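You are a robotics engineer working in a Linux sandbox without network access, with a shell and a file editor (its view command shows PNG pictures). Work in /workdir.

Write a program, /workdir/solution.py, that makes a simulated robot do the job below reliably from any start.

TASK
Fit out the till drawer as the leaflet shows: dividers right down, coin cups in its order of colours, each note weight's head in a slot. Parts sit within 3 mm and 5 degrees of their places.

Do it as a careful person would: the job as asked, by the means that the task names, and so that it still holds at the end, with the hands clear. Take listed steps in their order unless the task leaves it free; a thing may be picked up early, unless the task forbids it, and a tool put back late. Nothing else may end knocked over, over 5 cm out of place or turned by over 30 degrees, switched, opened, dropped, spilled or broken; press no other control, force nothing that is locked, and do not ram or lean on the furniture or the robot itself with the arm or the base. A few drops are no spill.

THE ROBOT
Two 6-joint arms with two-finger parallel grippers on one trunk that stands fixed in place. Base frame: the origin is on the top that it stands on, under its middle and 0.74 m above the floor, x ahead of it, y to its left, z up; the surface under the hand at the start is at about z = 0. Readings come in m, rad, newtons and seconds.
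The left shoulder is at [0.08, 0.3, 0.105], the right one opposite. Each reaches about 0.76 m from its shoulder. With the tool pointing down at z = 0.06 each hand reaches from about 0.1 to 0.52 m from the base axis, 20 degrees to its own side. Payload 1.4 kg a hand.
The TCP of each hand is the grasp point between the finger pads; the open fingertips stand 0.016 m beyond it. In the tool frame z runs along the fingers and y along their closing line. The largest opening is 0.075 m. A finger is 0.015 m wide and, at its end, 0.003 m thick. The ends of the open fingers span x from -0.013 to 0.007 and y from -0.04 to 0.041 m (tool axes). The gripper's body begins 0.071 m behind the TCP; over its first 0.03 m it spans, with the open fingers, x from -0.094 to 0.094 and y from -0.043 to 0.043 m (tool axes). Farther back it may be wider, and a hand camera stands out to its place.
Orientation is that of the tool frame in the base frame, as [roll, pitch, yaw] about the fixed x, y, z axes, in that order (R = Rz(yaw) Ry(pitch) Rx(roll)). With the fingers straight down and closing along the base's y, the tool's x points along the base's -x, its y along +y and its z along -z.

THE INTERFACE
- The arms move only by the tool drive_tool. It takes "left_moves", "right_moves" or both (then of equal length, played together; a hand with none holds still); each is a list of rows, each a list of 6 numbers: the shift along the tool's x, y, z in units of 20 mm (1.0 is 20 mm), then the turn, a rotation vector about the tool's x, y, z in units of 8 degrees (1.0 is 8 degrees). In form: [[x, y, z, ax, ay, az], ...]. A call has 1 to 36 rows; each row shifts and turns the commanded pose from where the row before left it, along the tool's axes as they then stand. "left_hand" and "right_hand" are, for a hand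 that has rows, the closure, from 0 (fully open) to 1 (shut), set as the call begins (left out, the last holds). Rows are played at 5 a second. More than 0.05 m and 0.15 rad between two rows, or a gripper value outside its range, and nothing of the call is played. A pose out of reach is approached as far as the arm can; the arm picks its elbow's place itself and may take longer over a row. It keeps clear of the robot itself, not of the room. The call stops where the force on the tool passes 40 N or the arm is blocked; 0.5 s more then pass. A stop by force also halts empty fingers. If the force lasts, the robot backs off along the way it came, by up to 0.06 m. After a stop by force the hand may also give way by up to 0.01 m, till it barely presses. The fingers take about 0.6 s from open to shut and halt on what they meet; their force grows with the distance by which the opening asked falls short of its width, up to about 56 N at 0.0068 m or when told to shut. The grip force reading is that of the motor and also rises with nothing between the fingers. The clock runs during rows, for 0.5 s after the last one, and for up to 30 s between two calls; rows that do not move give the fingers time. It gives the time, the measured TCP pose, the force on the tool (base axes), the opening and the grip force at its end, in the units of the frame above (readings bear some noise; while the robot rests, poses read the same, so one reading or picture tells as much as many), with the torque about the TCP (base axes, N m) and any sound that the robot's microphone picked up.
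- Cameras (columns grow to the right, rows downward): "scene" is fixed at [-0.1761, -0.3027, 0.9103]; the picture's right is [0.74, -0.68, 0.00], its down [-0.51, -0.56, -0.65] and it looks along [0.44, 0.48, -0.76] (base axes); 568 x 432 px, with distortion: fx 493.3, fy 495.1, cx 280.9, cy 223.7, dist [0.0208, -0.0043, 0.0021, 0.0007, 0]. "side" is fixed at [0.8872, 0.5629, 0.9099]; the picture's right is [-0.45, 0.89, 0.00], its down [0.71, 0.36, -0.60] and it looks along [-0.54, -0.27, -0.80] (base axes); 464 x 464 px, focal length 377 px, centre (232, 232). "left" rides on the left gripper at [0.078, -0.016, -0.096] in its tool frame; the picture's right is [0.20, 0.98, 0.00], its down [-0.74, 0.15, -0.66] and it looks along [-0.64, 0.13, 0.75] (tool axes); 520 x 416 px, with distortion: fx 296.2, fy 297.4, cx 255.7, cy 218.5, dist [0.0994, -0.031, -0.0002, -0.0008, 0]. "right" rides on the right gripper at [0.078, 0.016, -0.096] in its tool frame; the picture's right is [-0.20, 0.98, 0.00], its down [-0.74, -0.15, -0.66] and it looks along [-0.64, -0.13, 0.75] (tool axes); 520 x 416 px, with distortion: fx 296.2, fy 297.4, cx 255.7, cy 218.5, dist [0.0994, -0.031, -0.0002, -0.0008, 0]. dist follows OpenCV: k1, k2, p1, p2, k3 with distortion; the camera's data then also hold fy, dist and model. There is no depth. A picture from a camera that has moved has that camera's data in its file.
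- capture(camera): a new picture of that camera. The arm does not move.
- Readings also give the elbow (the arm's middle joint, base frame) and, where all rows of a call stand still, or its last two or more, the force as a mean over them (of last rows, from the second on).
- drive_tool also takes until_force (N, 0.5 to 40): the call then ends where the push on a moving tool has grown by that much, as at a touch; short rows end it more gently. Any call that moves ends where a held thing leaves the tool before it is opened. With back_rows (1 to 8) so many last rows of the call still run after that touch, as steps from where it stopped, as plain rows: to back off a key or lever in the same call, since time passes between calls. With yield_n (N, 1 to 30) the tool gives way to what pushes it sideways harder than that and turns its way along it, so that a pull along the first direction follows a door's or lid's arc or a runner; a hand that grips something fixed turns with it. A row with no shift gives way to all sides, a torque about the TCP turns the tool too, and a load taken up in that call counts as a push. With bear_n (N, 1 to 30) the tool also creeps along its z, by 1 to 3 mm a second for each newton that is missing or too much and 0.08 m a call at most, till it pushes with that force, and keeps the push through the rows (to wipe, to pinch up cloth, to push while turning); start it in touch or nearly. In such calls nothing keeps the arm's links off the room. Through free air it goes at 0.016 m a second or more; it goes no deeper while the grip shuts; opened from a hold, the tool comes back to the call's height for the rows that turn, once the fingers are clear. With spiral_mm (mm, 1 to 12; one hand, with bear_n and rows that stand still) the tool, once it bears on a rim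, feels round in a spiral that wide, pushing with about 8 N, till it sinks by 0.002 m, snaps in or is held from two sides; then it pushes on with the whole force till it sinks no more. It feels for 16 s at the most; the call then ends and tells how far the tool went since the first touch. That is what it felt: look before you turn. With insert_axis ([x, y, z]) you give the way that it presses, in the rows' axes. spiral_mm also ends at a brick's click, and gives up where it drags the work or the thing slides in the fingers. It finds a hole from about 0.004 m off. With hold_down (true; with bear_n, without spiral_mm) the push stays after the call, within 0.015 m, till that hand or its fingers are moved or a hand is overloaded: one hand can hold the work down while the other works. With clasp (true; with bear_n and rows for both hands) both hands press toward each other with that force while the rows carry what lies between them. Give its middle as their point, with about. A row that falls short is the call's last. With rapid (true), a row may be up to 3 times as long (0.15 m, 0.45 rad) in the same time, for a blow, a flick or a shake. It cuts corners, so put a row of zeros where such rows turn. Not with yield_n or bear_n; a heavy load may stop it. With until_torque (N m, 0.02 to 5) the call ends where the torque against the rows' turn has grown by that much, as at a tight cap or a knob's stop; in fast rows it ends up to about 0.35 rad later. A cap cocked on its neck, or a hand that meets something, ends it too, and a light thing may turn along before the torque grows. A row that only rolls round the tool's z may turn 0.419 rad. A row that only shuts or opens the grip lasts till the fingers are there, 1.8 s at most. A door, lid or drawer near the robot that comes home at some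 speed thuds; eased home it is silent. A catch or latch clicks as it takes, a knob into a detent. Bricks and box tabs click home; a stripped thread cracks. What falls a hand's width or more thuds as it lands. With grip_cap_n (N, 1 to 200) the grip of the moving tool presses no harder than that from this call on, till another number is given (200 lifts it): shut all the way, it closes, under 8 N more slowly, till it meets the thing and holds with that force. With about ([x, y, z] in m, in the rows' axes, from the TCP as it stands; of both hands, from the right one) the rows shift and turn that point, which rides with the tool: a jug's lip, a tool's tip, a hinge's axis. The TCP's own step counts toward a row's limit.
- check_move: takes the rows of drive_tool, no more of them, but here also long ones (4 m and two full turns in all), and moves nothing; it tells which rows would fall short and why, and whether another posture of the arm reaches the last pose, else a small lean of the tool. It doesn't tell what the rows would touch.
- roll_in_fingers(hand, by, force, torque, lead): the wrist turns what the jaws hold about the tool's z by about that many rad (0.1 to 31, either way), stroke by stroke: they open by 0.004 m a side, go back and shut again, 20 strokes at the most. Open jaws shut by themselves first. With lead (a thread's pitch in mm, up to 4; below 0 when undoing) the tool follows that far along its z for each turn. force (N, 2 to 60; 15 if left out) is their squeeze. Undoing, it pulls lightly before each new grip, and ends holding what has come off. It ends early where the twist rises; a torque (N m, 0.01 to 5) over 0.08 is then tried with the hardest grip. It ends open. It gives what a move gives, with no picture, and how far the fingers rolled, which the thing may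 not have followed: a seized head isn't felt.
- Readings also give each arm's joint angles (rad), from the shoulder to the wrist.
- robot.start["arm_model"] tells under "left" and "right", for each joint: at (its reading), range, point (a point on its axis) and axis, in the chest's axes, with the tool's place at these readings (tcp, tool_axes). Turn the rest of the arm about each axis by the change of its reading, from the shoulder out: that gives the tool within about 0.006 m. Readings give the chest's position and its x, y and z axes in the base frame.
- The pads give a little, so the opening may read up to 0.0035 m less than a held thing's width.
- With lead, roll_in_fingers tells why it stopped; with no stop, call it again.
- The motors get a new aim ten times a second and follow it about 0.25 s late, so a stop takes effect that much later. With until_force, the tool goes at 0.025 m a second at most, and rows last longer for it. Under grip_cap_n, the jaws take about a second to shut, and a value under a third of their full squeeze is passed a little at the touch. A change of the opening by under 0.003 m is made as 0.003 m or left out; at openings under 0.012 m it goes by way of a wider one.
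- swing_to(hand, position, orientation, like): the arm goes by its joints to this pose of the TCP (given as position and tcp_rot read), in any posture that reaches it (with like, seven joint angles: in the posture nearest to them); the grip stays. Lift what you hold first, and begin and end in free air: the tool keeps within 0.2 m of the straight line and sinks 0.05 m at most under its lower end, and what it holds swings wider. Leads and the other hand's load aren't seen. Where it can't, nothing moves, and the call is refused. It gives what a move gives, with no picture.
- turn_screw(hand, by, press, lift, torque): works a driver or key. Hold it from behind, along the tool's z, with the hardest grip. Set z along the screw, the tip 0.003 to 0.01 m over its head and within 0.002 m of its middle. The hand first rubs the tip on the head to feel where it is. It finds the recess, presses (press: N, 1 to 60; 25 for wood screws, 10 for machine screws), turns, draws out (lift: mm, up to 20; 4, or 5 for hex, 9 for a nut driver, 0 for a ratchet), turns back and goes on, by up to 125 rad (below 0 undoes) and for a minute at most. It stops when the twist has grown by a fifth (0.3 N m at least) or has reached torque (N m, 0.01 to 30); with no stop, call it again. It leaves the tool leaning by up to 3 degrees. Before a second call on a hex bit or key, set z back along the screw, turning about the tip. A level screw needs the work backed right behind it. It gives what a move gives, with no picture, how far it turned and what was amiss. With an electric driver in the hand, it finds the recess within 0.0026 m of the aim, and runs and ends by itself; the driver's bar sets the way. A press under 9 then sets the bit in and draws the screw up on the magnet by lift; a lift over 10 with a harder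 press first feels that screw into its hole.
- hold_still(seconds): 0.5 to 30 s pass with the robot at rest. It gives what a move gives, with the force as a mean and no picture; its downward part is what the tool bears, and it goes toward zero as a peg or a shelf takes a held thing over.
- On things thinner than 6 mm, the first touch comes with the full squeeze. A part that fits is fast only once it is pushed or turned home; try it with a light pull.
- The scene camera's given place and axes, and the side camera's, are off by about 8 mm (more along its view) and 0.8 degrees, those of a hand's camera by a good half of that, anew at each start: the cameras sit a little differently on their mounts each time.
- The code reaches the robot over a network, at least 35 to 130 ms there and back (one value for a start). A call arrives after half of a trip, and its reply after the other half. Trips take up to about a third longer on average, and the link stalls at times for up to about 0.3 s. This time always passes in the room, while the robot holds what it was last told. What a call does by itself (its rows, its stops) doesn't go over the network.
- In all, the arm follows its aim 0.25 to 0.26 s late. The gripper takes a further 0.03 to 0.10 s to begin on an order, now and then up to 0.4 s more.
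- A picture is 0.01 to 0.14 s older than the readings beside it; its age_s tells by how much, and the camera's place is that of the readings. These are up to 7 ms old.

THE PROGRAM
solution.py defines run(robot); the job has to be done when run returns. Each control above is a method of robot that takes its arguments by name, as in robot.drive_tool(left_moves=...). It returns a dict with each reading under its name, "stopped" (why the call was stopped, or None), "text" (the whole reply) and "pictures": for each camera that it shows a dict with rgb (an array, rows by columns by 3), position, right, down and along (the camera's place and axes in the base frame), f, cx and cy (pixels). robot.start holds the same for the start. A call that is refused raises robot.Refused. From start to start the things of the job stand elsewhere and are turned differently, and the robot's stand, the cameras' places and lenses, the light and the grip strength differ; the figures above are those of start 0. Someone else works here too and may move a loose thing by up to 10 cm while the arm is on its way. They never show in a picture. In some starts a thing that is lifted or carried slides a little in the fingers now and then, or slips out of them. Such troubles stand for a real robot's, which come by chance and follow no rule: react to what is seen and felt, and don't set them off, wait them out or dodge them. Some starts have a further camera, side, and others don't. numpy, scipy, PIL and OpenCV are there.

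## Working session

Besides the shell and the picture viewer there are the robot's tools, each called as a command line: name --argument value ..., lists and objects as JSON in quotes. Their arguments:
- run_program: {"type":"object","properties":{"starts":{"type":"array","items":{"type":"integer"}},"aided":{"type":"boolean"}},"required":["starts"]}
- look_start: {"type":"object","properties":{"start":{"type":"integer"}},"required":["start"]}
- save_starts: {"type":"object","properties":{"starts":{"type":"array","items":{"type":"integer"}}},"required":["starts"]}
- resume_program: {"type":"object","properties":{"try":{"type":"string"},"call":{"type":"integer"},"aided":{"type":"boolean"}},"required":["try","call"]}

Start 0 reads:
time: 0.0
left_position: [0.3971, 0.2937, 0.1187]
left_tcp_rot: [-3.129, -0.007, -3.14]
left_ft_force: [0.4, -0.3, 0.1]
left_ft_torque: [0.0, -0.02, 0.01]
left_opening: 0.0749
left_gripper_force: 0.0
left_joint angles: [0.01, 0.433, 0.0, 1.321, 1.393, 1.559, 0.012]
left_elbow: [0.1911, 0.2989, 0.3451]
right_position: [0.3972, -0.2937, 0.125]
right_tcp_rot: [3.129, -0.014, 3.138]
right_ft_force: [0.8, 0.3, 0.2]
right_ft_torque: [0.0, 0.0, 0.0]
right_opening: 0.0749
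right_gripper_force: 0.1
right_joint angles: [0.01, 0.442, 0.0, 1.286, 1.428, 1.557, 0.014]
right_elbow: [0.1931, -0.2991, 0.3441]
chest position: [-0.0, 0.0002, 0.1049]
chest axes: [[1.0, 0.0, 0.0], [0.0, 1.0, 0.0], [0.0, 0.0, 1.0]]
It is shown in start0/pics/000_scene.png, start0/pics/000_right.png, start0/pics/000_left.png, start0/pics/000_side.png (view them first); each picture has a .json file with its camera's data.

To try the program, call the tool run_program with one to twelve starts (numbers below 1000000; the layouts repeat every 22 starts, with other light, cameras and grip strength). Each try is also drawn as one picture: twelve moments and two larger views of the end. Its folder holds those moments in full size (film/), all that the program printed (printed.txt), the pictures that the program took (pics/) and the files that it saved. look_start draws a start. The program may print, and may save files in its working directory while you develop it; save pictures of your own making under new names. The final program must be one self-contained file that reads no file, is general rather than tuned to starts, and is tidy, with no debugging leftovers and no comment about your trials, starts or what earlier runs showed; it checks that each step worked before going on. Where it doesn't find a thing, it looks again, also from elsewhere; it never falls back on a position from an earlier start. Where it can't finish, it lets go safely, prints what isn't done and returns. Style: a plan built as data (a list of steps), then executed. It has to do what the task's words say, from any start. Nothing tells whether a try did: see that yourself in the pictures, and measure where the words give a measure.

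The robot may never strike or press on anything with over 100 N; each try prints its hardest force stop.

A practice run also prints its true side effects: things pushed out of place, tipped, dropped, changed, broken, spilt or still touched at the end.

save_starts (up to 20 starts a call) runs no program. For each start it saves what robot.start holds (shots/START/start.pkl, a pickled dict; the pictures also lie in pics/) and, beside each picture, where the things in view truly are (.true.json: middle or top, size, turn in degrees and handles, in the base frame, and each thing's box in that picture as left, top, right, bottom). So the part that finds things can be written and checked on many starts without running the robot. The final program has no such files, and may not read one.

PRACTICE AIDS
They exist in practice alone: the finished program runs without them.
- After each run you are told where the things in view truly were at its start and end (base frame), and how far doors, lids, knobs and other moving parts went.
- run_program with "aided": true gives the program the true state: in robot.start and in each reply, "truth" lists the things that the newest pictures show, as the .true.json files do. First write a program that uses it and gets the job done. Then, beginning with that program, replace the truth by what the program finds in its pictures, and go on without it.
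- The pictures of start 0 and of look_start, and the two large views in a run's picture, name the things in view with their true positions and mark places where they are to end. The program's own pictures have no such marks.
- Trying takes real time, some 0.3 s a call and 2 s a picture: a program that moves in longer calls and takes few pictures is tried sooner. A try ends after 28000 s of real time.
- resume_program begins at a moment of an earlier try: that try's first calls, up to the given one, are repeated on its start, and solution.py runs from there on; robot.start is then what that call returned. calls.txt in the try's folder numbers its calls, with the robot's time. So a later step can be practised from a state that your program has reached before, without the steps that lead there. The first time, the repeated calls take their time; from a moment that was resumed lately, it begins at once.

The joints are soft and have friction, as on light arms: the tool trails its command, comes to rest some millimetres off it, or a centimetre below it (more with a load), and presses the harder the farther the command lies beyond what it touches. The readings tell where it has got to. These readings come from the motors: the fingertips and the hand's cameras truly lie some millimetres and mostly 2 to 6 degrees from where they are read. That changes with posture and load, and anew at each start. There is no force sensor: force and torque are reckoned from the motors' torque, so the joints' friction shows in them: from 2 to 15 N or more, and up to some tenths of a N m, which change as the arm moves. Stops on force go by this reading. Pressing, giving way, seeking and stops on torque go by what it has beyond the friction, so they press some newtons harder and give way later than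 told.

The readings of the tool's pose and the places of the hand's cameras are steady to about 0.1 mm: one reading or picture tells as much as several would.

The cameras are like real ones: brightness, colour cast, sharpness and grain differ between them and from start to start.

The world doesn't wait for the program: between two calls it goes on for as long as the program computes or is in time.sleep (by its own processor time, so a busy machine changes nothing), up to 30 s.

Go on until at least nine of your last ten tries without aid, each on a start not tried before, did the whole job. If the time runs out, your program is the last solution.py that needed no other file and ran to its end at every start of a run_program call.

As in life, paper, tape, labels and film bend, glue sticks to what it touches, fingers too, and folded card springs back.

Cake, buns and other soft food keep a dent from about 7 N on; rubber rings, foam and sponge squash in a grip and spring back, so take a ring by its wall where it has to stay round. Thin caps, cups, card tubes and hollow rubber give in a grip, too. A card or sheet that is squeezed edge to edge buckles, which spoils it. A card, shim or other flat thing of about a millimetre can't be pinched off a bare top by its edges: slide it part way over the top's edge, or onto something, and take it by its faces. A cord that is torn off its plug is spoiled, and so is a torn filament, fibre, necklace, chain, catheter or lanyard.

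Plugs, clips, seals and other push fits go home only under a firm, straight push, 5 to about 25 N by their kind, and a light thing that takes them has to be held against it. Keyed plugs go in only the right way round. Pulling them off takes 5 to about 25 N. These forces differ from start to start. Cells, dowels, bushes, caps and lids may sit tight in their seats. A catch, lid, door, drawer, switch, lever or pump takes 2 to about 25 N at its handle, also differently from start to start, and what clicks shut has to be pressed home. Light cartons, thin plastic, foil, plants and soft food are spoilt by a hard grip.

```bash
cd /workdir; ls -laR . | head -60; cat start0/pics/*.json; nproc; free -g; python3 -c "import cv2, numpy, scipy; print(cv2.__version__, numpy.__version__, scipy.__version__)"; python3 --version; pip list 2>/dev/null
```

```text
.:
total 16
drwxr-xr-x  4 agent agent 4096 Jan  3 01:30 .
drwxr-xr-x 22 root  root  4096 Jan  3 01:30 ..
drwxr-xr-x  2 agent agent 4096 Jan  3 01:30 pics
drwxr-xr-x  3 agent agent 4096 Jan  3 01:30 start0

./pics:
total 8
drwxr-xr-x 2 agent agent 4096 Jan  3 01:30 .
drwxr-xr-x 4 agent agent 4096 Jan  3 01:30 ..

./start0:
total 12
drwxr-xr-x 3 agent agent 4096 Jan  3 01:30 .
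drwxr-xr-x 4 agent agent 4096 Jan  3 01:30 ..
drwxr-xr-x 2 agent agent 4096 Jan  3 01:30 pics

./start0/pics:
total 1276
drwxr-xr-x 2 agent agent   4096 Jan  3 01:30 .
drwxr-xr-x 3 agent agent   4096 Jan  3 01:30 ..
-rw-r--r-- 1 agent agent    276 Jan  1  1970 000_left.json
-rw-r--r-- 1 agent agent 301019 Jan  1  1970 000_left.png
-rw-r--r-- 1 agent agent    276 Jan  1  1970 000_right.json
-rw-r--r-- 1 agent agent 239559 Jan  1  1970 000_right.png
-rw-r--r-- 1 agent agent    276 Jan  1  1970 000_scene.json
-rw-r--r-- 1 agent agent 426206 Jan  1  1970 000_scene.png
-rw-r--r-- 1 agent agent    198 Jan  1  1970 000_side.json
-rw-r--r-- 1 agent agent 303527 Jan  1  1970 000_side.png
{"position": [0.3199, 0.2786, 0.2164], "right": [-0.2026, 0.9792, -0.0104], "down": [0.742, 0.1604, 0.6509], "along": [0.639, 0.1241, -0.7592], "f": 296.2, "cx": 255.7, "cy": 218.5, "fy": 297.4, "dist": [0.0994, -0.031, -0.0002, -0.0008, 0], "model": "radial", "age_s": 0.033}{"position": [0.3196, -0.2793, 0.2217], "right": [0.2088, 0.9779, 0.0102], "down": [0.7457, -0.166, 0.6452], "along": [0.6327, -0.127, -0.764], "f": 296.2, "cx": 255.7, "cy": 218.5, "fy": 297.4, "dist": [0.0994, -0.031, -0.0002, -0.0008, 0], "model": "radial", "age_s": 0.046}{"position": [-0.1761, -0.3027, 0.9103], "right": [0.7362, -0.6768, 0.0], "down": [-0.5144, -0.5595, -0.6499], "along": [0.4398, 0.4784, -0.76], "f": 493.3, "cx": 280.9, "cy": 223.7, "fy": 495.1, "dist": [0.0208, -0.0043, 0.0021, 0.0007, 0], "model": "radial", "age_s": 0.046}{"position": [0.8872, 0.5629, 0.9099], "right": [-0.4484, 0.8939, 0.0], "down": [0.7128, 0.3575, -0.6034], "along": [-0.5394, -0.2705, -0.7974], "f": 377.2, "cx": 232.0, "cy": 232.0, "age_s": 0.047}2
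               total        used        free      shared  buff/cache   available
Mem:               3           0           3           0           0           3
Swap:              0           0           0
4.12.0 2.3.5 1.16.1
Python 3.13.15
```

View /workdir/start0/pics/000_scene.png

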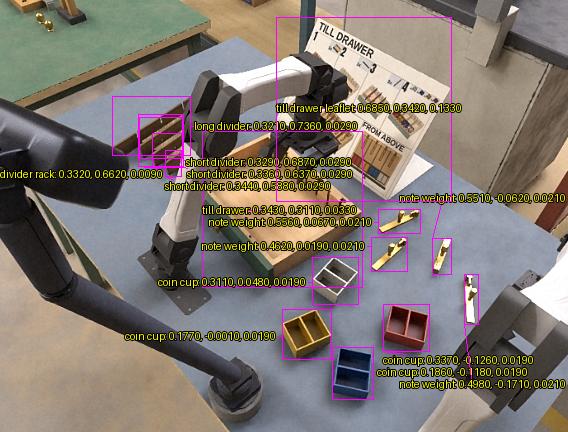

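View /workdir/start0/pics/000_right.png

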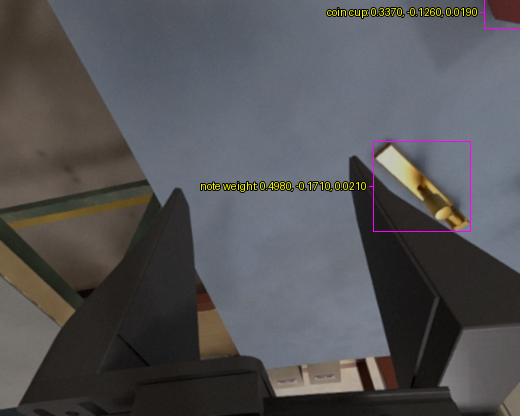

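View /workdir/start0/pics/000_left.png

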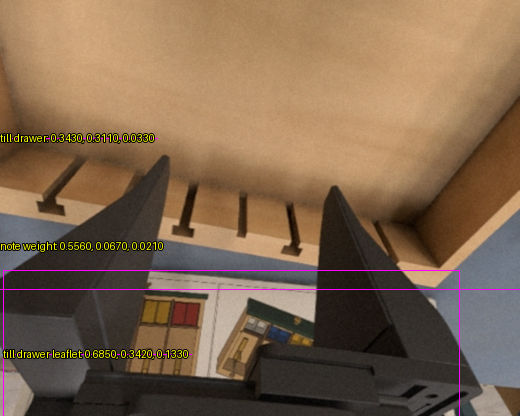

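View /workdir/start0/pics/000_side.png

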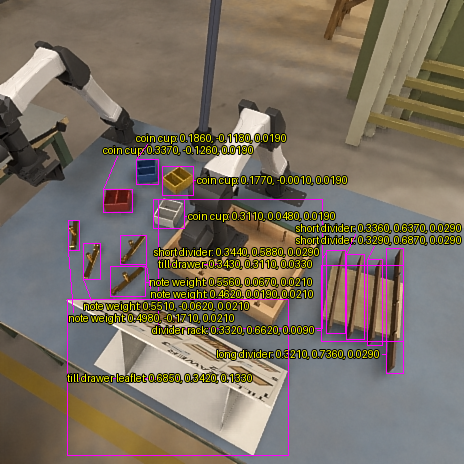

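save_starts --starts '[0,1,2,3,4,5,6,7,8,9,10,11,12,13,14,15,16,17,18,19]'

```text
shots/0: start.pkl, pics/000_scene.true.json, pics/000_right.true.json, pics/000_left.true.json, pics/000_side.true.json
shots/1: start.pkl, pics/000_scene.true.json, pics/000_right.true.json, pics/000_left.true.json, pics/000_side.true.json
shots/2: start.pkl, pics/000_scene.true.json, pics/000_right.true.json, pics/000_left.true.json, pics/000_side.true.json
shots/3: start.pkl, pics/000_scene.true.json, pics/000_right.true.json, pics/000_left.true.json, pics/000_side.true.json
shots/4: start.pkl, pics/000_scene.true.json, pics/000_right.true.json, pics/000_left.true.json, pics/000_side.true.json
shots/5: start.pkl, pics/000_scene.true.json, pics/000_right.true.json, pics/000_left.true.json, pics/000_side.true.json
shots/6: start.pkl, pics/000_scene.true.json, pics/000_right.true.json, pics/000_left.true.json, pics/000_side.true.json
shots/7: start.pkl, pics/000_scene.true.json, pics/000_right.true.json, pics/000_left.true.json, pics/000_side.true.json
shots/8: start.pkl, pics/000_scene.true.json, pics/000_right.true.json, pics/000_left.true.json, pics/000_side.true.json
shots/9: start.pkl, pics/000_scene.true.json, pics/000_right.true.json, pics/000_left.true.json, pics/000_side.true.json
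shots/10: start.pkl, pics/000_scene.true.json, pics/000_right.true.json, pics/000_left.true.json, pics/000_side.true.json
shots/11: start.pkl, pics/000_scene.true.json, pics/000_right.true.json, pics/000_left.true.json, pics/000_side.true.json
shots/12: start.pkl, pics/000_scene.true.json, pics/000_right.true.json, pics/000_left.true.json, pics/000_side.true.json
shots/13: start.pkl, pics/000_scene.true.json, pics/000_right.true.json, pics/000_left.true.json, pics/000_side.true.json
shots/14: start.pkl, pics/000_scene.true.json, pics/000_right.true.json, pics/000_left.true.json, pics/000_side.true.json
shots/15: start.pkl, pics/000_scene.true.json, pics/000_right.true.json, pics/000_left.true.json, pics/000_side.true.json
shots/16: start.pkl, pics/000_scene.true.json, pics/000_right.true.json, pics/000_left.true.json, pics/000_side.true.json
shots/17: start.pkl, pics/000_scene.true.json, pics/000_right.true.json, pics/000_left.true.json, pics/000_side.true.json
shots/18: start.pkl, pics/000_scene.true.json, pics/000_right.true.json, pics/000_left.true.json, pics/000_side.true.json
shots/19: start.pkl, pics/000_scene.true.json, pics/000_right.true.json, pics/000_left.true.json, pics/000_side.true.json
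```

look_start --start 1

```text
time: 0.0
left_position: [0.3979, 0.2936, 0.1097]
left_tcp_rot: [-3.128, -0.004, -3.138]
left_ft_force: [0.3, -0.4, -0.4]
left_ft_torque: [0.01, -0.04, 0.01]
left_opening: 0.075
left_gripper_force: 0.1
left_joint angles: [0.01, 0.433, 0.0, 1.358, 1.354, 1.557, 0.014]
left_elbow: [0.1909, 0.2991, 0.345]
right_position: [0.3978, -0.2935, 0.1277]
right_tcp_rot: [3.129, 0.0, 3.136]
right_ft_force: [-0.7, 0.4, 0.2]
right_ft_torque: [0.05, -0.03, 0.01]
right_opening: 0.075
right_gripper_force: 0.1
right_joint angles: [0.01, 0.433, 0.0, 1.286, 1.424, 1.559, 0.016]
right_elbow: [0.191, -0.2978, 0.345]
chest position: [-0.0001, -0.0002, 0.1051]
chest axes: [[1.0, 0.0, 0.0], [0.0, 1.0, 0.0], [0.0, 0.0, 1.0]]
pictures: runs/002_start1/pics/000_scene.png, runs/002_start1/pics/000_right.png, runs/002_start1/pics/000_left.png, runs/002_start1/pics/000_side.png
```

save_starts --starts '[20,21,22,23,24,25,26,27,28,29,30,31,32,33,34,35,36,37,38,39]'

```text
shots/20: start.pkl, pics/000_scene.true.json, pics/000_right.true.json, pics/000_left.true.json, pics/000_side.true.json
shots/21: start.pkl, pics/000_scene.true.json, pics/000_right.true.json, pics/000_left.true.json, pics/000_side.true.json
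shots/22: start.pkl, pics/000_scene.true.json, pics/000_right.true.json, pics/000_left.true.json, pics/000_side.true.json
shots/23: start.pkl, pics/000_scene.true.json, pics/000_right.true.json, pics/000_left.true.json, pics/000_side.true.json
shots/24: start.pkl, pics/000_scene.true.json, pics/000_right.true.json, pics/000_left.true.json, pics/000_side.true.json
shots/25: start.pkl, pics/000_scene.true.json, pics/000_right.true.json, pics/000_left.true.json, pics/000_side.true.json
shots/26: start.pkl, pics/000_scene.true.json, pics/000_right.true.json, pics/000_left.true.json, pics/000_side.true.json
shots/27: start.pkl, pics/000_scene.true.json, pics/000_right.true.json, pics/000_left.true.json, pics/000_side.true.json
shots/28: start.pkl, pics/000_scene.true.json, pics/000_right.true.json, pics/000_left.true.json, pics/000_side.true.json
shots/29: start.pkl, pics/000_scene.true.json, pics/000_right.true.json, pics/000_left.true.json, pics/000_side.true.json
shots/30: start.pkl, pics/000_scene.true.json, pics/000_right.true.json, pics/000_left.true.json, pics/000_side.true.json
shots/31: start.pkl, pics/000_scene.true.json, pics/000_right.true.json, pics/000_left.true.json, pics/000_side.true.json
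shots/32: start.pkl, pics/000_scene.true.json, pics/000_right.true.json, pics/000_left.true.json, pics/000_side.true.json
shots/33: start.pkl, pics/000_scene.true.json, pics/000_right.true.json, pics/000_left.true.json, pics/000_side.true.json
shots/34: start.pkl, pics/000_scene.true.json, pics/000_right.true.json, pics/000_left.true.json, pics/000_side.true.json
shots/35: start.pkl, pics/000_scene.true.json, pics/000_right.true.json, pics/000_left.true.json, pics/000_side.true.json
shots/36: start.pkl, pics/000_scene.true.json, pics/000_right.true.json, pics/000_left.true.json, pics/000_side.true.json
shots/37: start.pkl, pics/000_scene.true.json, pics/000_right.true.json, pics/000_left.true.json, pics/000_side.true.json
shots/38: start.pkl, pics/000_scene.true.json, pics/000_right.true.json, pics/000_left.true.json, pics/000_side.true.json
shots/39: start.pkl, pics/000_scene.true.json, pics/000_right.true.json, pics/000_left.true.json, pics/000_side.true.json
```

```bash
cd /workdir; ls shots/0 shots/0/pics; cat shots/0/pics/000_scene.true.json; echo; python3 -c "
import pickle
d=pickle.load(open('shots/0/start.pkl','rb'))
for k,v in d.items():
    if k=='pictures':
        for c,p in v.items(): print(c,{a:(b if a!='rgb' else b.shape) for a,b in p.items()})
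    else: print(k,v)
"
```

```text
shots/0:
pics
start.pkl

shots/0/pics:
000_left.json
000_left.png
000_left.true.json
000_right.json
000_right.png
000_right.true.json
000_scene.json
000_scene.png
000_scene.true.json
000_side.json
000_side.png
000_side.true.json
{"time_s": 0.0, "things": [{"name": "till drawer", "centre": [0.343, 0.311, 0.033], "size": [0.37, 0.294, 0.066], "yaw": -95.0, "tilt": 0, "foot_top_z": [0.0, 0.066], "box": [202, 131, 362, 287]}, {"name": "long divider", "centre": [0.321, 0.736, 0.029], "size": [0.338, 0.006, 0.046], "yaw": 9.0, "tilt": 0, "foot_top_z": [0.006, 0.052], "box": [112, 96, 190, 155]}, {"name": "short divider", "centre": [0.329, 0.687, 0.029], "size": [0.232, 0.006, 0.046], "yaw": 9.0, "tilt": 0, "foot_top_z": [0.006, 0.052], "box": [139, 117, 182, 158]}, {"name": "short divider", "centre": [0.336, 0.637, 0.029], "size": [0.232, 0.006, 0.046], "yaw": 9.0, "tilt": 0, "foot_top_z": [0.006, 0.052], "box": [152, 133, 183, 167]}, {"name": "short divider", "centre": [0.344, 0.588, 0.029], "size": [0.232, 0.006, 0.046], "yaw": 9.0, "tilt": 0, "foot_top_z": [0.006, 0.052], "box": [165, 150, 181, 176]}, {"name": "coin cup", "centre": [0.337, -0.126, 0.019], "size": [0.076, 0.064, 0.038], "yaw": 120.0, "tilt": 0, "foot_top_z": [0.0, 0.038], "box": [383, 304, 429, 351]}, {"name": "coin cup", "centre": [0.177, -0.001, 0.019], "size": [0.076, 0.064, 0.038], "yaw": -17.0, "tilt": 0, "foot_top_z": [0.0, 0.038], "box": [282, 309, 331, 359]}, {"name": "coin cup", "centre": [0.186, -0.118, 0.019], "size": [0.076, 0.064, 0.038], "yaw": -144.0, "tilt": 0, "foot_top_z": [0.0, 0.038], "box": [332, 347, 373, 399]}, {"name": "coin cup", "centre": [0.311, 0.048, 0.019], "size": [0.076, 0.064, 0.038], "yaw": 8.0, "tilt": 0, "foot_top_z": [0.0, 0.038], "box":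 [312, 257, 358, 304]}, {"name": "note weight", "centre": [0.556, 0.067, 0.021], "size": [0.016, 0.11, 0.042], "yaw": -103.0, "tilt": 0, "foot_top_z": [0.0, 0.042], "box": [378, 209, 420, 233]}, {"name": "note weight", "centre": [0.462, 0.019, 0.021], "size": [0.016, 0.11, 0.042], "yaw": -89.0, "tilt": 0, "foot_top_z": [0.0, 0.042], "box": [371, 237, 407, 271]}, {"name": "note weight", "centre": [0.551, -0.062, 0.021], "size": [0.016, 0.11, 0.042], "yaw": 110.0, "tilt": 0, "foot_top_z": [0.0, 0.042], "box": [432, 238, 451, 274]}, {"name": "note weight", "centre": [0.498, -0.171, 0.021], "size": [0.016, 0.11, 0.042], "yaw": -53.0, "tilt": 0, "foot_top_z": [0.0, 0.042], "box": [464, 274, 478, 324]}, {"name": "till drawer leaflet", "centre": [0.685, 0.342, 0.133], "size": [0.42, 0.193, 0.265], "yaw": -90.0, "tilt": 0, "foot_top_z": [0.0, 0.265], "box": [276, 17, 451, 201]}, {"name": "divider rack", "centre": [0.332, 0.662, 0.009], "size": [0.19, 0.16, 0.018], "yaw": -81.0, "tilt": 0, "foot_top_z": [0.0, 0.018], "box": [138, 114, 183, 166]}]}
stopped None
text time: 0.0
left_position: [0.3971, 0.2937, 0.1187]
left_tcp_rot: [-3.129, -0.007, -3.14]
left_ft_force: [0.4, -0.3, 0.1]
left_ft_torque: [0.0, -0.02, 0.01]
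left_opening: 0.0749
left_gripper_force: 0.0
left_joint angles: [0.01, 0.433, 0.0, 1.321, 1.393, 1.559, 0.012]
left_elbow: [0.1911, 0.2989, 0.3451]
right_position: [0.3972, -0.2937, 0.125]
right_tcp_rot: [3.129, -0.014, 3.138]
right_ft_force: [0.8, 0.3, 0.2]
right_ft_torque: [0.0, 0.0, 0.0]
right_opening: 0.0749
right_gripper_force: 0.1
right_joint angles: [0.01, 0.442, 0.0, 1.286, 1.428, 1.557, 0.014]
right_elbow: [0.1931, -0.2991, 0.3441]
chest position: [-0.0, 0.0002, 0.1049]
chest axes: [[1.0, 0.0, 0.0], [0.0, 1.0, 0.0], [0.0, 0.0, 1.0]]
time 0.0
left_position [0.3971, 0.2937, 0.1187]
left_tcp_rot [-3.129, -0.007, -3.14]
left_ft_force [0.4, -0.3, 0.1]
left_ft_torque [0.0, -0.02, 0.01]
left_opening 0.0749
left_gripper_force 0.0
left_joint angles [0.01, 0.433, 0.0, 1.321, 1.393, 1.559, 0.012]
left_elbow [0.1911, 0.2989, 0.3451]
right_position [0.3972, -0.2937, 0.125]
right_tcp_rot [3.129, -0.014, 3.138]
right_ft_force [0.8, 0.3, 0.2]
right_ft_torque [0.0, 0.0, 0.0]
right_opening 0.0749
right_gripper_force 0.1
right_joint angles [0.01, 0.442, 0.0, 1.286, 1.428, 1.557, 0.014]
right_elbow [0.1931, -0.2991, 0.3441]
chest position [-0.0, 0.0002, 0.1049]
chest axes [[1.0, 0.0, 0.0], [0.0, 1.0, 0.0], [0.0, 0.0, 1.0]]
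scene {'position': array([-0.1761, -0.3027,  0.9103]), 'right': array([ 0.7362, -0.6768,  0.    ]), 'down': array([-0.5144, -0.5595, -0.6499]), 'along': array([ 0.4398,  0.4784, -0.76  ]), 'f': 493.3, 'cx': 280.9, 'cy': 223.7, 'fy': 495.1, 'dist': array([ 0.0208, -0.0043,  0.0021,  0.0007,  0.    ]), 'model': 'radial', 'age_s': 0.046, 'rgb': (432, 568, 3)}
right {'position': array([ 0.3196, -0.2793,  0.2217]), 'right': array([0.2088, 0.9779, 0.0102]), 'down': array([ 0.7457, -0.166 ,  0.6452]), 'along': array([ 0.6327, -0.127 , -0.764 ]), 'f': 296.2, 'cx': 255.7, 'cy': 218.5, 'fy': 297.4, 'dist': array([ 0.0994, -0.031 , -0.0002, -0.0008,  0.    ]), 'model': 'radial', 'age_s': 0.046, 'rgb': (416, 520, 3)}
left {'position': array([0.3199, 0.2786, 0.2164]), 'right': array([-0.2026,  0.9792, -0.0104]), 'down': array([0.742 , 0.1604, 0.6509]), 'along': array([ 0.639 ,  0.1241, -0.7592]), 'f': 296.2, 'cx': 255.7, 'cy': 218.5, 'fy': 297.4, 'dist': array([ 0.0994, -0.031 , -0.0002, -0.0008,  0.    ]), 'model': 'radial', 'age_s': 0.033, 'rgb': (416, 520, 3)}
side {'position': array([0.8872, 0.5629, 0.9099]), 'right': array([-0.4484,  0.8939,  0.    ]), 'down': array([ 0.7128,  0.3575, -0.6034]), 'along': array([-0.5394, -0.2705, -0.7974]), 'f': 377.2, 'cx': 232.0, 'cy': 232.0, 'age_s': 0.047, 'rgb': (464, 464, 3)}
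arm_model {'left': {'at': [0.01082, 0.43302, 0.0, 1.32121, 1.39347, 1.55893, 0.01274], 'range': [[-2.58309, 3.01942], [-1.53589, 2.05949], [0.0, 0.0], [0.03491, 3.05433], [-1.53589, 1.53589], [0.03491, 3.10669], [-2.05949, 2.05949]], 'point': [[0.06, 0.3, -0.0409], [0.08, 0.2998, 0.0], [0.08, 0.2998, 0.0], [0.1908, 0.2986, 0.2397], [0.4426, 0.2958, 0.254], [0.4816, 0.2954, 0.1797], [0.4419, 0.2954, 0.1447]], 'axis': [[0.0, 0.0, -1.0], [0.0109, 0.9999, 0.0], [0.0, 0.0, 0.0], [0.0109, 0.9999, 0.0], [0.0109, 0.9999, 0.0], [0.9999, -0.0109, -0.0063], [0.0064, 0.0119, 0.9999]], 'slides': [False, False, False, False, False, False, False], 'tcp': [0.3971, 0.2938, 0.0139], 'tool_axes': [[-1.0, -0.0019, 0.0064], [-0.002, 0.9999, -0.0119], [-0.0064, -0.0119, -0.9999]]}, 'right': {'at': [0.01047, 0.44244, 0.0, 1.28561, 1.42698, 1.55753, 0.01431], 'range': [[-2.58309, 3.01942], [-1.53589, 2.05949], [0.0, 0.0], [0.03491, 3.05433], [-1.53589, 1.53589], [0.03491, 3.10669], [-2.05949, 2.05949]], 'point': [[0.06, -0.3, -0.0409], [0.08, -0.2998, 0.0], [0.08, -0.2998, 0.0], [0.193, -0.2986, 0.2386], [0.4444, -0.296, 0.2595], [0.4829, -0.2956, 0.185], [0.4429, -0.2955, 0.1502]], 'axis': [[0.0, 0.0, 1.0], [-0.0105, 0.9999, 0.0], [0.0, 0.0, 0.0], [-0.0105, 0.9999, 0.0], [-0.0105, 0.9999, 0.0], [-0.9999, -0.0105, 0.0134], [-0.0135, 0.0131, -0.9998]], 'slides': [False, False, False, False, False, False, False], 'tcp': [0.3971, -0.2936, 0.0199], 'tool_axes': [[-0.9999, 0.0038, 0.0136], [0.0039, 0.9999, 0.0131], [-0.0135, 0.0131, -0.9998]]}}
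```

View /workdir/runs/002_start1/pics/000_scene.png

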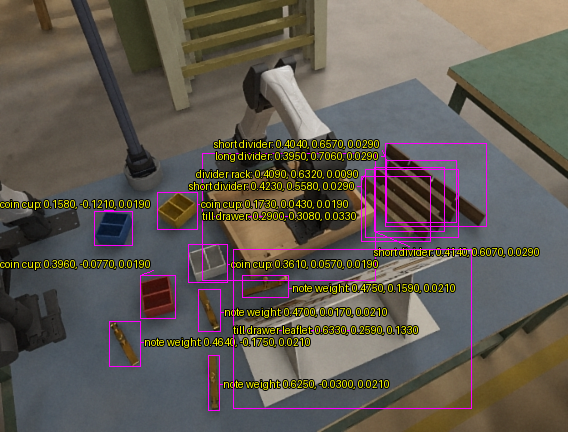

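```bash
cd /workdir; mkdir -p dev; cat > dev/sheet.py <<'E'
import pickle, numpy as np, cv2, json, sys
def load(s): return pickle.load(open(f'/workdir/shots/{s}/start.pkl','rb'))
for g in range(0,40,12):
    ims=[]
    for s in range(g,min(g+12,40)):
        d=load(s); im=d['pictures']['scene']['rgb'][:,:,::-1].copy()
        im=cv2.resize(im,(568,432)); cv2.putText(im,str(s),(5,25),0,0.9,(0,255,255),2); ims.append(im)
    while len(ims)<12: ims.append(np.zeros_like(ims[0]))
    cv2.imwrite(f'/workdir/dev/sheet{g}.png',np.vstack([np.hstack(ims[i:i+3]) for i in range(0,12,3)]))
for s in range(40):
    d=load(s)
    print(s,{c:(np.round(p['position'],2).tolist(),p['rgb'].shape[:2],p['f']) for c,p in d['pictures'].items() if c!='right'})
E
python3 dev/sheet.py
```

```text
0 {'scene': ([-0.18, -0.3, 0.91], (432, 568), 493.3), 'left': ([0.32, 0.28, 0.22], (416, 520), 296.2), 'side': ([0.89, 0.56, 0.91], (464, 464), 377.2)}
1 {'scene': ([0.93, -0.03, 0.9], (432, 568), 423.3), 'left': ([0.32, 0.28, 0.21], (416, 520), 296.2), 'side': ([-1.42, -1.56, 1.56], (464, 464), 637.4)}
2 {'scene': ([-0.06, -0.75, 0.95], (432, 568), 452.7), 'left': ([0.32, 0.28, 0.21], (416, 520), 296.2), 'side': ([0.55, -1.36, 0.86], (464, 464), 637.4)}
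3 {'scene': ([-0.07, 0.62, 1.0], (432, 568), 393.4), 'left': ([0.15, 0.48, 0.21], (416, 520), 296.2), 'side': ([1.45, 0.96, 1.19], (464, 464), 637.4)}
4 {'scene': ([1.23, 0.84, 0.95], (432, 568), 591.5), 'left': ([0.32, 0.28, 0.21], (416, 520), 296.2), 'side': ([-0.53, -1.02, 1.11], (464, 464), 637.4)}
5 {'scene': ([1.13, 0.7, 1.09], (432, 568), 591.5), 'left': ([0.32, 0.28, 0.21], (416, 520), 296.2), 'side': ([-0.29, -0.92, 1.09], (464, 464), 580.0)}
6 {'scene': ([0.48, 0.6, 1.0], (432, 568), 420.2), 'left': ([0.32, 0.28, 0.21], (416, 520), 296.2), 'side': ([-0.05, -0.78, 1.27], (464, 464), 637.4)}
7 {'scene': ([0.93, 0.21, 0.93], (432, 568), 471.4), 'left': ([0.32, 0.28, 0.21], (416, 520), 296.2), 'side': ([-0.51, -0.82, 0.86], (464, 464), 586.8)}
8 {'scene': ([-0.52, -1.47, 1.22], (432, 568), 591.5), 'left': ([0.32, 0.28, 0.22], (416, 520), 296.2), 'side': ([1.04, -0.29, 0.79], (464, 464), 379.4)}
9 {'scene': ([1.18, 0.34, 1.13], (432, 568), 591.5), 'left': ([0.15, 0.48, 0.21], (416, 520), 296.2), 'side': ([-0.34, 0.9, 1.13], (464, 464), 534.8)}
10 {'scene': ([0.85, 0.64, 0.9], (432, 568), 483.7), 'left': ([0.32, 0.28, 0.21], (416, 520), 296.2), 'side': ([-0.48, 1.17, 1.43], (464, 464), 637.4)}
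11 {'scene': ([-0.28, 0.71, 1.24], (432, 568), 583.6), 'left': ([0.32, 0.28, 0.22], (416, 520), 296.2), 'side': ([-0.36, -0.76, 1.24], (464, 464), 578.8)}
12 {'scene': ([-0.25, -0.4, 0.84], (432, 568), 528.5), 'left': ([0.32, 0.28, 0.21], (416, 520), 296.2), 'side': ([1.37, 0.32, 1.06], (464, 464), 519.1)}
13 {'scene': ([1.06, 0.06, 1.24], (432, 568), 591.5), 'left': ([0.32, 0.28, 0.22], (416, 520), 296.2), 'side': ([-0.15, -0.63, 1.24], (464, 464), 637.4)}
14 {'scene': ([-0.88, 0.87, 1.43], (432, 568), 591.5), 'left': ([0.16, 0.48, 0.23], (416, 520), 296.2), 'side': ([0.59, 0.74, 0.91], (464, 464), 440.8)}
15 {'scene': ([0.98, -0.27, 0.88], (432, 568), 486.2), 'left': ([0.32, 0.28, 0.21], (416, 520), 296.2), 'side': ([-0.42, -1.27, 1.35], (464, 464), 637.4)}
16 {'scene': ([1.0, 0.06, 0.84], (432, 568), 539.0), 'left': ([0.32, 0.28, 0.22], (416, 520), 296.2), 'side': ([-0.15, 0.15, 1.45], (464, 464), 530.8)}
17 {'scene': ([0.08, 1.05, 0.77], (432, 568), 404.3), 'left': ([0.32, 0.28, 0.21], (416, 520), 296.2), 'side': ([1.37, 0.52, 0.97], (464, 464), 480.6)}
18 {'scene': ([1.09, 0.29, 0.75], (432, 568), 446.3), 'left': ([0.16, 0.48, 0.21], (416, 520), 296.2), 'side': ([-0.79, -1.48, 1.43], (464, 464), 637.4)}
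19 {'scene': ([-0.34, -1.14, 1.37], (432, 568), 591.5), 'left': ([0.32, 0.28, 0.21], (416, 520), 296.2), 'side': ([-0.26, 0.62, 0.87], (464, 464), 471.8)}
20 {'scene': ([-0.2, -0.25, 0.95], (432, 568), 489.1), 'left': ([0.32, 0.28, 0.2], (416, 520), 296.2), 'side': ([0.89, 0.46, 0.95], (464, 464), 391.2)}
21 {'scene': ([-0.03, -0.26, 1.0], (432, 568), 426.4), 'left': ([0.14, 0.6, 0.21], (416, 520), 296.2), 'side': ([0.91, -0.23, 1.28], (464, 464), 554.3)}
22 {'scene': ([-0.26, -0.34, 1.29], (432, 568), 591.5), 'left': ([0.32, 0.28, 0.22], (416, 520), 296.2), 'side': ([0.84, -0.29, 1.29], (464, 464), 556.4)}
23 {'scene': ([0.85, -0.1, 0.94], (432, 568), 418.0), 'left': ([0.32, 0.28, 0.21], (416, 520), 296.2), 'side': ([-0.38, 1.12, 1.51], (464, 464), 637.4)}
24 {'scene': ([1.06, -0.7, 0.67], (432, 568), 453.2), 'left': ([0.32, 0.28, 0.21], (416, 520), 296.2), 'side': ([-0.67, 1.36, 1.53], (464, 464), 637.4)}
25 {'scene': ([-0.16, -0.26, 1.0], (432, 568), 457.1), 'left': ([0.15, 0.48, 0.21], (416, 520), 296.2), 'side': ([0.06, 0.69, 1.0], (464, 464), 422.6)}
26 {'scene': ([1.13, -0.2, 1.17], (432, 568), 591.5), 'left': ([0.32, 0.28, 0.21], (416, 520), 296.2), 'side': ([0.0, 1.1, 1.17], (464, 464), 596.5)}
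27 {'scene': ([0.62, 0.54, 1.06], (432, 568), 480.7), 'left': ([0.32, 0.28, 0.21], (416, 520), 296.2), 'side': ([-0.18, -0.02, 1.54], (464, 464), 555.5)}
28 {'scene': ([1.29, 0.53, 0.94], (432, 568), 591.5), 'left': ([0.32, 0.28, 0.21], (416, 520), 296.2), 'side': ([-1.05, -1.48, 1.3], (464, 464), 637.4)}
29 {'scene': ([1.12, -0.08, 1.21], (432, 568), 591.5), 'left': ([0.32, 0.28, 0.21], (416, 520), 296.2), 'side': ([-0.43, -0.8, 0.96], (464, 464), 588.0)}
30 {'scene': ([1.12, -0.4, 1.21], (432, 568), 591.5), 'left': ([0.32, 0.28, 0.22], (416, 520), 296.2), 'side': ([-0.16, -0.16, 1.17], (464, 464), 442.3)}
31 {'scene': ([0.87, 0.63, 0.77], (432, 568), 426.0), 'left': ([0.15, 0.48, 0.21], (416, 520), 296.2), 'side': ([-0.39, 0.87, 1.13], (464, 464), 532.1)}
32 {'scene': ([0.95, 0.46, 0.9], (432, 568), 479.7), 'left': ([0.32, 0.28, 0.21], (416, 520), 296.2), 'side': ([-0.37, 1.27, 0.68], (464, 464), 571.3)}
33 {'scene': ([1.36, -0.59, 1.38], (432, 568), 591.5), 'left': ([0.32, 0.28, 0.22], (416, 520), 296.2), 'side': ([-0.29, -0.34, 1.45], (464, 464), 565.5)}
34 {'scene': ([-0.43, 1.08, 1.6], (432, 568), 591.5), 'left': ([0.32, 0.28, 0.21], (416, 520), 296.2), 'side': ([1.14, 0.49, 1.26], (464, 464), 494.1)}
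35 {'scene': ([0.83, 0.33, 0.95], (432, 568), 427.7), 'left': ([0.32, 0.28, 0.22], (416, 520), 296.2), 'side': ([-0.26, -0.9, 1.52], (464, 464), 637.4)}
36 {'scene': ([-0.9, 0.88, 1.4], (432, 568), 591.5), 'left': ([0.16, 0.48, 0.23], (416, 520), 296.2), 'side': ([-0.08, -1.01, 0.93], (464, 464), 587.2)}
37 {'scene': ([-0.15, -1.01, 1.15], (432, 568), 546.3), 'left': ([0.32, 0.28, 0.21], (416, 520), 296.2), 'side': ([-0.09, 0.89, 0.98], (464, 464), 637.4)}
38 {'scene': ([0.97, -0.09, 0.81], (432, 568), 502.1), 'left': ([0.32, 0.28, 0.21], (416, 520), 296.2), 'side': ([-0.05, 0.02, 1.1], (464, 464), 390.8)}
39 {'scene': ([0.87, -0.41, 1.23], (432, 568), 528.6), 'left': ([0.32, 0.28, 0.21], (416, 520), 296.2), 'side': ([-0.14, 0.09, 1.48], (464, 464), 499.4)}
```

```bash
cd /workdir; cat > dev/lay.py <<'E'
import json,glob
for s in range(40):
    T={}
    for f in glob.glob(f'/workdir/shots/{s}/pics/*.true.json'):
        for t in json.load(open(f))['things']:
            T[(t['name'],tuple(t['centre']))]=t
    if s<22:
      print('--',s)
      by={}
      for (n,c),t in sorted(T.items()): by.setdefault(n,[]).append(t)
      for n,l in by.items(): print('  ',n,l[0]['size'],' '.join(f"({t['centre'][0]:.3f},{t['centre'][1]:.3f},{t['yaw']:.0f})" for t in l))
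E
python3 dev/lay.py
```

```text
-- 0
   coin cup [0.076, 0.064, 0.038] (0.177,-0.001,-17) (0.186,-0.118,-144) (0.311,0.048,8) (0.337,-0.126,120)
   divider rack [0.19, 0.16, 0.018] (0.332,0.662,-81)
   long divider [0.338, 0.006, 0.046] (0.321,0.736,9)
   note weight [0.016, 0.11, 0.042] (0.462,0.019,-89) (0.498,-0.171,-53) (0.551,-0.062,110) (0.556,0.067,-103)
   short divider [0.232, 0.006, 0.046] (0.329,0.687,9) (0.336,0.637,9) (0.344,0.588,9)
   till drawer [0.37, 0.294, 0.066] (0.343,0.311,-95)
   till drawer leaflet [0.42, 0.193, 0.265] (0.685,0.342,-90)
-- 1
   coin cup [0.076, 0.064, 0.038] (0.158,-0.121,-32) (0.173,0.043,117) (0.361,0.057,-95) (0.396,-0.077,171)
   divider rack [0.19, 0.16, 0.018] (0.409,0.632,-79)
   long divider [0.338, 0.006, 0.046] (0.395,0.706,11)
   note weight [0.016, 0.11, 0.042] (0.464,-0.175,101) (0.470,0.017,-90) (0.475,0.159,-8) (0.625,-0.030,-107)
   short divider [0.232, 0.006, 0.046] (0.404,0.657,11) (0.414,0.607,11) (0.423,0.558,11)
   till drawer [0.37, 0.294, 0.066] (0.290,0.308,-88)
   till drawer leaflet [0.42, 0.193, 0.265] (0.633,0.259,-93)
-- 2
   coin cup [0.076, 0.064, 0.038] (0.047,-0.479,-178) (0.249,-0.401,-168) (0.263,-0.511,94) (0.320,-0.635,-118)
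   divider rack [0.19, 0.16, 0.018] (0.348,0.209,-102)
   long divider [0.338, 0.006, 0.046] (0.363,0.283,-12)
   note weight [0.016, 0.11, 0.042] (0.398,-0.540,91) (0.429,-0.417,-87) (0.567,-0.472,-109) (0.581,-0.621,103)
   short divider [0.232, 0.006, 0.046] (0.333,0.136,-12) (0.343,0.185,-12) (0.353,0.234,-12)
   till drawer [0.37, 0.294, 0.066] (0.308,-0.141,-93)
-- 3
   coin cup [0.076, 0.064, 0.038] (0.107,-0.129,-84) (0.185,-0.328,25) (0.286,-0.215,94) (0.315,-0.116,-84)
   divider rack [0.19, 0.16, 0.018] (0.325,0.515,-113)
   long divider [0.338, 0.006, 0.046] (0.354,0.585,-23)
   note weight [0.016, 0.11, 0.042] (0.391,-0.234,69) (0.448,-0.086,-86) (0.614,-0.184,55) (0.629,-0.064,-86)
   short divider [0.232, 0.006, 0.046] (0.296,0.446,-23) (0.316,0.492,-23) (0.335,0.538,-23)
   till drawer [0.37, 0.294, 0.066] (0.319,0.142,-94)
-- 4
   coin cup [0.076, 0.064, 0.038] (0.225,0.039,-26) (0.232,-0.136,137) (0.360,-0.165,-12) (0.373,0.003,-87)
   divider rack [0.19, 0.16, 0.018] (0.301,0.606,-75)
   long divider [0.338, 0.006, 0.046] (0.282,0.678,15)
   note weight [0.016, 0.11, 0.042] (0.402,0.102,-87) (0.549,-0.138,-107) (0.555,0.022,-72) (0.567,-0.052,-102)
   short divider [0.232, 0.006, 0.046] (0.295,0.630,15) (0.308,0.582,15) (0.321,0.533,15)
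   till drawer [0.37, 0.294, 0.066] (0.314,0.322,179)
   till drawer leaflet [0.42, 0.193, 0.265] (0.677,0.312,-91)
-- 5
   coin cup [0.076, 0.064, 0.038] (0.179,-0.231,137) (0.231,-0.394,57) (0.283,-0.204,-86) (0.362,-0.372,-15)
   divider rack [0.19, 0.16, 0.018] (0.331,0.402,-66)
   long divider [0.338, 0.006, 0.046] (0.300,0.470,24)
   note weight [0.016, 0.11, 0.042] (0.431,-0.248,99) (0.497,-0.310,-97) (0.536,-0.183,-95) (0.546,-0.431,-41)
   short divider [0.232, 0.006, 0.046] (0.321,0.425,24) (0.341,0.379,24) (0.361,0.333,24)
   till drawer [0.37, 0.294, 0.066] (0.301,0.051,-94)
   till drawer leaflet [0.42, 0.193, 0.265] (0.624,0.078,-93)
-- 6
   coin cup [0.076, 0.064, 0.038] (0.171,-0.229,-73) (0.265,-0.368,-83) (0.282,-0.201,-92) (0.376,-0.342,-155)
   divider rack [0.19, 0.16, 0.018] (0.337,0.397,-85)
   long divider [0.338, 0.006, 0.046] (0.330,0.471,5)
   note weight [0.016, 0.11, 0.042] (0.482,-0.163,90) (0.499,-0.430,-120) (0.502,-0.228,-75) (0.539,-0.301,-69)
   short divider [0.232, 0.006, 0.046] (0.334,0.421,5) (0.339,0.372,5) (0.344,0.322,5)
   till drawer [0.37, 0.294, 0.066] (0.269,0.061,-95)
   till drawer leaflet [0.42, 0.193, 0.265] (0.606,0.112,-86)
-- 7
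   coin cup [0.076, 0.064, 0.038] (0.107,-0.130,105) (0.224,-0.273,-81) (0.273,-0.118,54) (0.369,-0.263,177)
   divider rack [0.19, 0.16, 0.018] (0.310,0.503,-74)
   long divider [0.338, 0.006, 0.046] (0.290,0.575,16)
   note weight [0.016, 0.11, 0.042] (0.410,-0.188,-95) (0.425,-0.105,-83) (0.455,-0.319,-162) (0.551,-0.100,-73)
   short divider [0.232, 0.006, 0.046] (0.303,0.527,16) (0.317,0.478,16) (0.331,0.430,16)
   till drawer [0.37, 0.294, 0.066] (0.274,0.136,-90)
   till drawer leaflet [0.42, 0.193, 0.265] (0.549,0.156,-90)
-- 8
   coin cup [0.076, 0.064, 0.038] (0.053,-0.619,47) (0.118,-0.494,168) (0.220,-0.372,-173) (0.336,-0.609,99)
   divider rack [0.19, 0.16, 0.018] (0.345,0.188,-75)
   long divider [0.338, 0.006, 0.046] (0.326,0.260,15)
   note weight [0.016, 0.11, 0.042] (0.418,-0.451,-11) (0.449,-0.356,102) (0.452,-0.639,-134) (0.519,-0.465,0)
   short divider [0.232, 0.006, 0.046] (0.339,0.212,15) (0.352,0.163,15) (0.365,0.115,15)
   till drawer [0.37, 0.294, 0.066] (0.304,-0.130,-88)
   till drawer leaflet [0.42, 0.193, 0.265] (0.607,-0.096,-89)
-- 9
   coin cup [0.076, 0.064, 0.038] (0.153,-0.123,-69) (0.241,-0.284,-125) (0.263,-0.166,-95) (0.383,-0.343,-152)
   divider rack [0.19, 0.16, 0.018] (0.357,0.516,-97)
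   long divider [0.338, 0.006, 0.046] (0.366,0.590,-7)
   note weight [0.016, 0.11, 0.042] (0.374,-0.209,82) (0.425,-0.139,-91) (0.448,-0.083,76) (0.545,-0.238,173)
   short divider [0.232, 0.006, 0.046] (0.347,0.441,-7) (0.353,0.491,-7) (0.360,0.540,-7)
   till drawer [0.37, 0.294, 0.066] (0.300,0.161,-95)
-- 10
   coin cup [0.076, 0.064, 0.038] (0.180,0.003,-83) (0.295,0.033,-16) (0.351,-0.135,161) (0.463,-0.120,-133)
   divider rack [0.19, 0.16, 0.018] (0.271,0.610,-89)
   long divider [0.338, 0.006, 0.046] (0.270,0.685,1)
   note weight [0.016, 0.11, 0.042] (0.437,0.130,-91) (0.454,-0.034,-83) (0.493,0.062,-59) (0.598,-0.128,74)
   short divider [0.232, 0.006, 0.046] (0.271,0.585,1) (0.271,0.635,1) (0.272,0.535,1)
   till drawer [0.37, 0.294, 0.066] (0.332,0.326,-7)
   till drawer leaflet [0.42, 0.193, 0.265] (0.669,0.253,-94)
-- 11
   coin cup [0.076, 0.064, 0.038] (0.026,-0.133,-100) (0.111,-0.489,80) (0.246,-0.273,163) (0.290,-0.448,-28)
   divider rack [0.19, 0.16, 0.018] (0.249,0.337,-97)
   long divider [0.338, 0.006, 0.046] (0.259,0.411,-7)
   note weight [0.016, 0.11, 0.042] (0.361,-0.362,-107) (0.433,-0.490,95) (0.434,-0.252,-91) (0.513,-0.371,133)
   short divider [0.232, 0.006, 0.046] (0.240,0.263,-7) (0.246,0.312,-7) (0.253,0.362,-7)
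   till drawer [0.37, 0.294, 0.066] (0.267,0.002,-82)
   till drawer leaflet [0.42, 0.193, 0.265] (0.563,0.011,-87)
-- 12
   coin cup [0.076, 0.064, 0.038] (0.129,-0.092,-137) (0.148,0.041,-52) (0.345,0.048,-113) (0.354,-0.109,-109)
   divider rack [0.19, 0.16, 0.018] (0.268,0.634,-78)
   long divider [0.338, 0.006, 0.046] (0.253,0.707,12)
   note weight [0.016, 0.11, 0.042] (0.473,0.065,-82) (0.485,-0.057,-103) (0.526,-0.004,-98) (0.627,-0.163,-34)
   short divider [0.232, 0.006, 0.046] (0.263,0.658,12) (0.274,0.609,12) (0.284,0.560,12)
   till drawer [0.37, 0.294, 0.066] (0.383,0.310,-88)
   till drawer leaflet [0.42, 0.193, 0.265] (0.672,0.250,-87)
-- 13
   coin cup [0.076, 0.064, 0.038] (0.107,-0.147,-116) (0.166,-0.271,-63) (0.280,-0.085,-151) (0.281,-0.276,36)
   divider rack [0.19, 0.16, 0.018] (0.353,0.486,-94)
   long divider [0.338, 0.006, 0.046] (0.358,0.561,-4)
   note weight [0.016, 0.11, 0.042] (0.321,-0.176,-78) (0.379,-0.293,-6) (0.434,-0.092,-81) (0.543,-0.184,127)
   short divider [0.232, 0.006, 0.046] (0.347,0.411,-4) (0.351,0.461,-4) (0.354,0.511,-4)
   till drawer [0.37, 0.294, 0.066] (0.328,0.165,-91)
   till drawer leaflet [0.42, 0.193, 0.265] (0.626,0.117,-87)
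-- 14
   coin cup [0.076, 0.064, 0.038] (0.053,-0.136,-57) (0.174,-0.227,84) (0.291,-0.129,-12) (0.296,-0.256,109)
   divider rack [0.19, 0.16, 0.018] (0.331,0.493,-103)
   long divider [0.338, 0.006, 0.046] (0.348,0.566,-13)
   note weight [0.016, 0.11, 0.042] (0.438,-0.292,-138) (0.447,-0.091,-91) (0.473,-0.145,-98) (0.476,-0.200,-91)
   short divider [0.232, 0.006, 0.046] (0.313,0.420,-13) (0.325,0.468,-13) (0.337,0.517,-13)
   till drawer [0.37, 0.294, 0.066] (0.287,0.158,-87)
-- 15
   coin cup [0.076, 0.064, 0.038] (0.079,-0.592,135) (0.127,-0.456,122) (0.242,-0.438,-93) (0.300,-0.553,-68)
   divider rack [0.19, 0.16, 0.018] (0.365,0.208,-71)
   long divider [0.338, 0.006, 0.046] (0.340,0.278,19)
   note weight [0.016, 0.11, 0.042] (0.388,-0.479,-17) (0.445,-0.390,-90) (0.548,-0.537,34) (0.604,-0.418,81)
   short divider [0.232, 0.006, 0.046] (0.357,0.231,19) (0.373,0.184,19) (0.390,0.137,19)
   till drawer [0.37, 0.294, 0.066] (0.315,-0.141,-88)
-- 16
   coin cup [0.076, 0.064, 0.038] (0.165,-0.102,24) (0.222,0.023,87) (0.359,-0.122,27) (0.360,0.087,-99)
   divider rack [0.19, 0.16, 0.018] (0.301,0.582,-82)
   long divider [0.338, 0.006, 0.046] (0.291,0.656,8)
   note weight [0.016, 0.11, 0.042] (0.479,-0.146,86) (0.518,0.014,-80) (0.524,-0.046,-86) (0.527,0.064,-92)
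   short divider [0.232, 0.006, 0.046] (0.298,0.607,8) (0.305,0.557,8) (0.312,0.508,8)
   till drawer [0.37, 0.294, 0.066] (0.330,0.299,-2)
   till drawer leaflet [0.42, 0.193, 0.265] (0.649,0.303,-89)
-- 17
   coin cup [0.076, 0.064, 0.038] (0.187,-0.092,137) (0.206,0.036,24) (0.326,0.049,-88) (0.479,-0.216,176)
   divider rack [0.19, 0.16, 0.018] (0.357,0.652,-70)
   long divider [0.338, 0.006, 0.046] (0.332,0.723,20)
   note weight [0.016, 0.11, 0.042] (0.405,-0.058,-77) (0.476,0.000,-90) (0.484,0.058,-80) (0.559,-0.062,60)
   short divider [0.232, 0.006, 0.046] (0.349,0.676,20) (0.366,0.629,20) (0.383,0.582,20)
   till drawer [0.37, 0.294, 0.066] (0.310,0.303,-91)
   till drawer leaflet [0.42, 0.193, 0.265] (0.661,0.300,-92)
-- 18
   coin cup [0.076, 0.064, 0.038] (0.090,-0.079,-102) (0.279,-0.240,88) (0.287,-0.127,-97) (0.354,-0.349,-115)
   divider rack [0.19, 0.16, 0.018] (0.312,0.495,-111)
   long divider [0.338, 0.006, 0.046] (0.339,0.565,-21)
   note weight [0.016, 0.11, 0.042] (0.448,-0.269,-5) (0.524,-0.161,81) (0.537,-0.057,121) (0.611,-0.237,-118)
   short divider [0.232, 0.006, 0.046] (0.286,0.424,-21) (0.303,0.471,-21) (0.321,0.518,-21)
   till drawer [0.37, 0.294, 0.066] (0.304,0.131,-88)
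   till drawer leaflet [0.42, 0.193, 0.265] (0.595,0.229,-95)
-- 19
   coin cup [0.076, 0.064, 0.038] (0.181,-0.196,-112) (0.224,-0.390,93) (0.300,-0.284,-97) (0.303,-0.183,-91)
   divider rack [0.19, 0.16, 0.018] (0.390,0.443,-91)
   long divider [0.338, 0.006, 0.046] (0.391,0.518,-1)
   note weight [0.016, 0.11, 0.042] (0.382,-0.298,-4) (0.453,-0.143,78) (0.455,-0.187,-88) (0.504,-0.279,31)
   short divider [0.232, 0.006, 0.046] (0.389,0.368,-1) (0.390,0.418,-1) (0.390,0.468,-1)
   till drawer [0.37, 0.294, 0.066] (0.288,0.116,-90)
   till drawer leaflet [0.42, 0.193, 0.265] (0.603,0.128,-90)
-- 20
   coin cup [0.076, 0.064, 0.038] (0.148,0.028,49) (0.214,-0.166,145) (0.317,0.038,-62) (0.380,-0.085,-37)
   divider rack [0.19, 0.16, 0.018] (0.269,0.635,-85)
   long divider [0.338, 0.006, 0.046] (0.262,0.709,5)
   note weight [0.016, 0.11, 0.042] (0.510,-0.190,-90) (0.536,0.048,89) (0.571,-0.081,-158) (0.598,0.113,-87)
   short divider [0.232, 0.006, 0.046] (0.267,0.660,5) (0.272,0.610,5) (0.276,0.560,5)
   till drawer [0.37, 0.294, 0.066] (0.320,0.315,89)
   till drawer leaflet [0.42, 0.193, 0.265] (0.619,0.395,-94)
-- 21
   coin cup [0.076, 0.064, 0.038] (0.151,-0.032,-63) (0.262,-0.058,-109) (0.277,-0.192,-162) (0.405,-0.197,-70)
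   divider rack [0.19, 0.16, 0.018] (0.409,0.597,-81)
   long divider [0.338, 0.006, 0.046] (0.397,0.671,9)
   note weight [0.016, 0.11, 0.042] (0.445,-0.100,-90) (0.472,-0.002,-82) (0.473,-0.060,-96) (0.613,-0.039,91)
   short divider [0.232, 0.006, 0.046] (0.405,0.621,9) (0.413,0.572,9) (0.420,0.522,9)
   till drawer [0.37, 0.294, 0.066] (0.297,0.246,-83)
```

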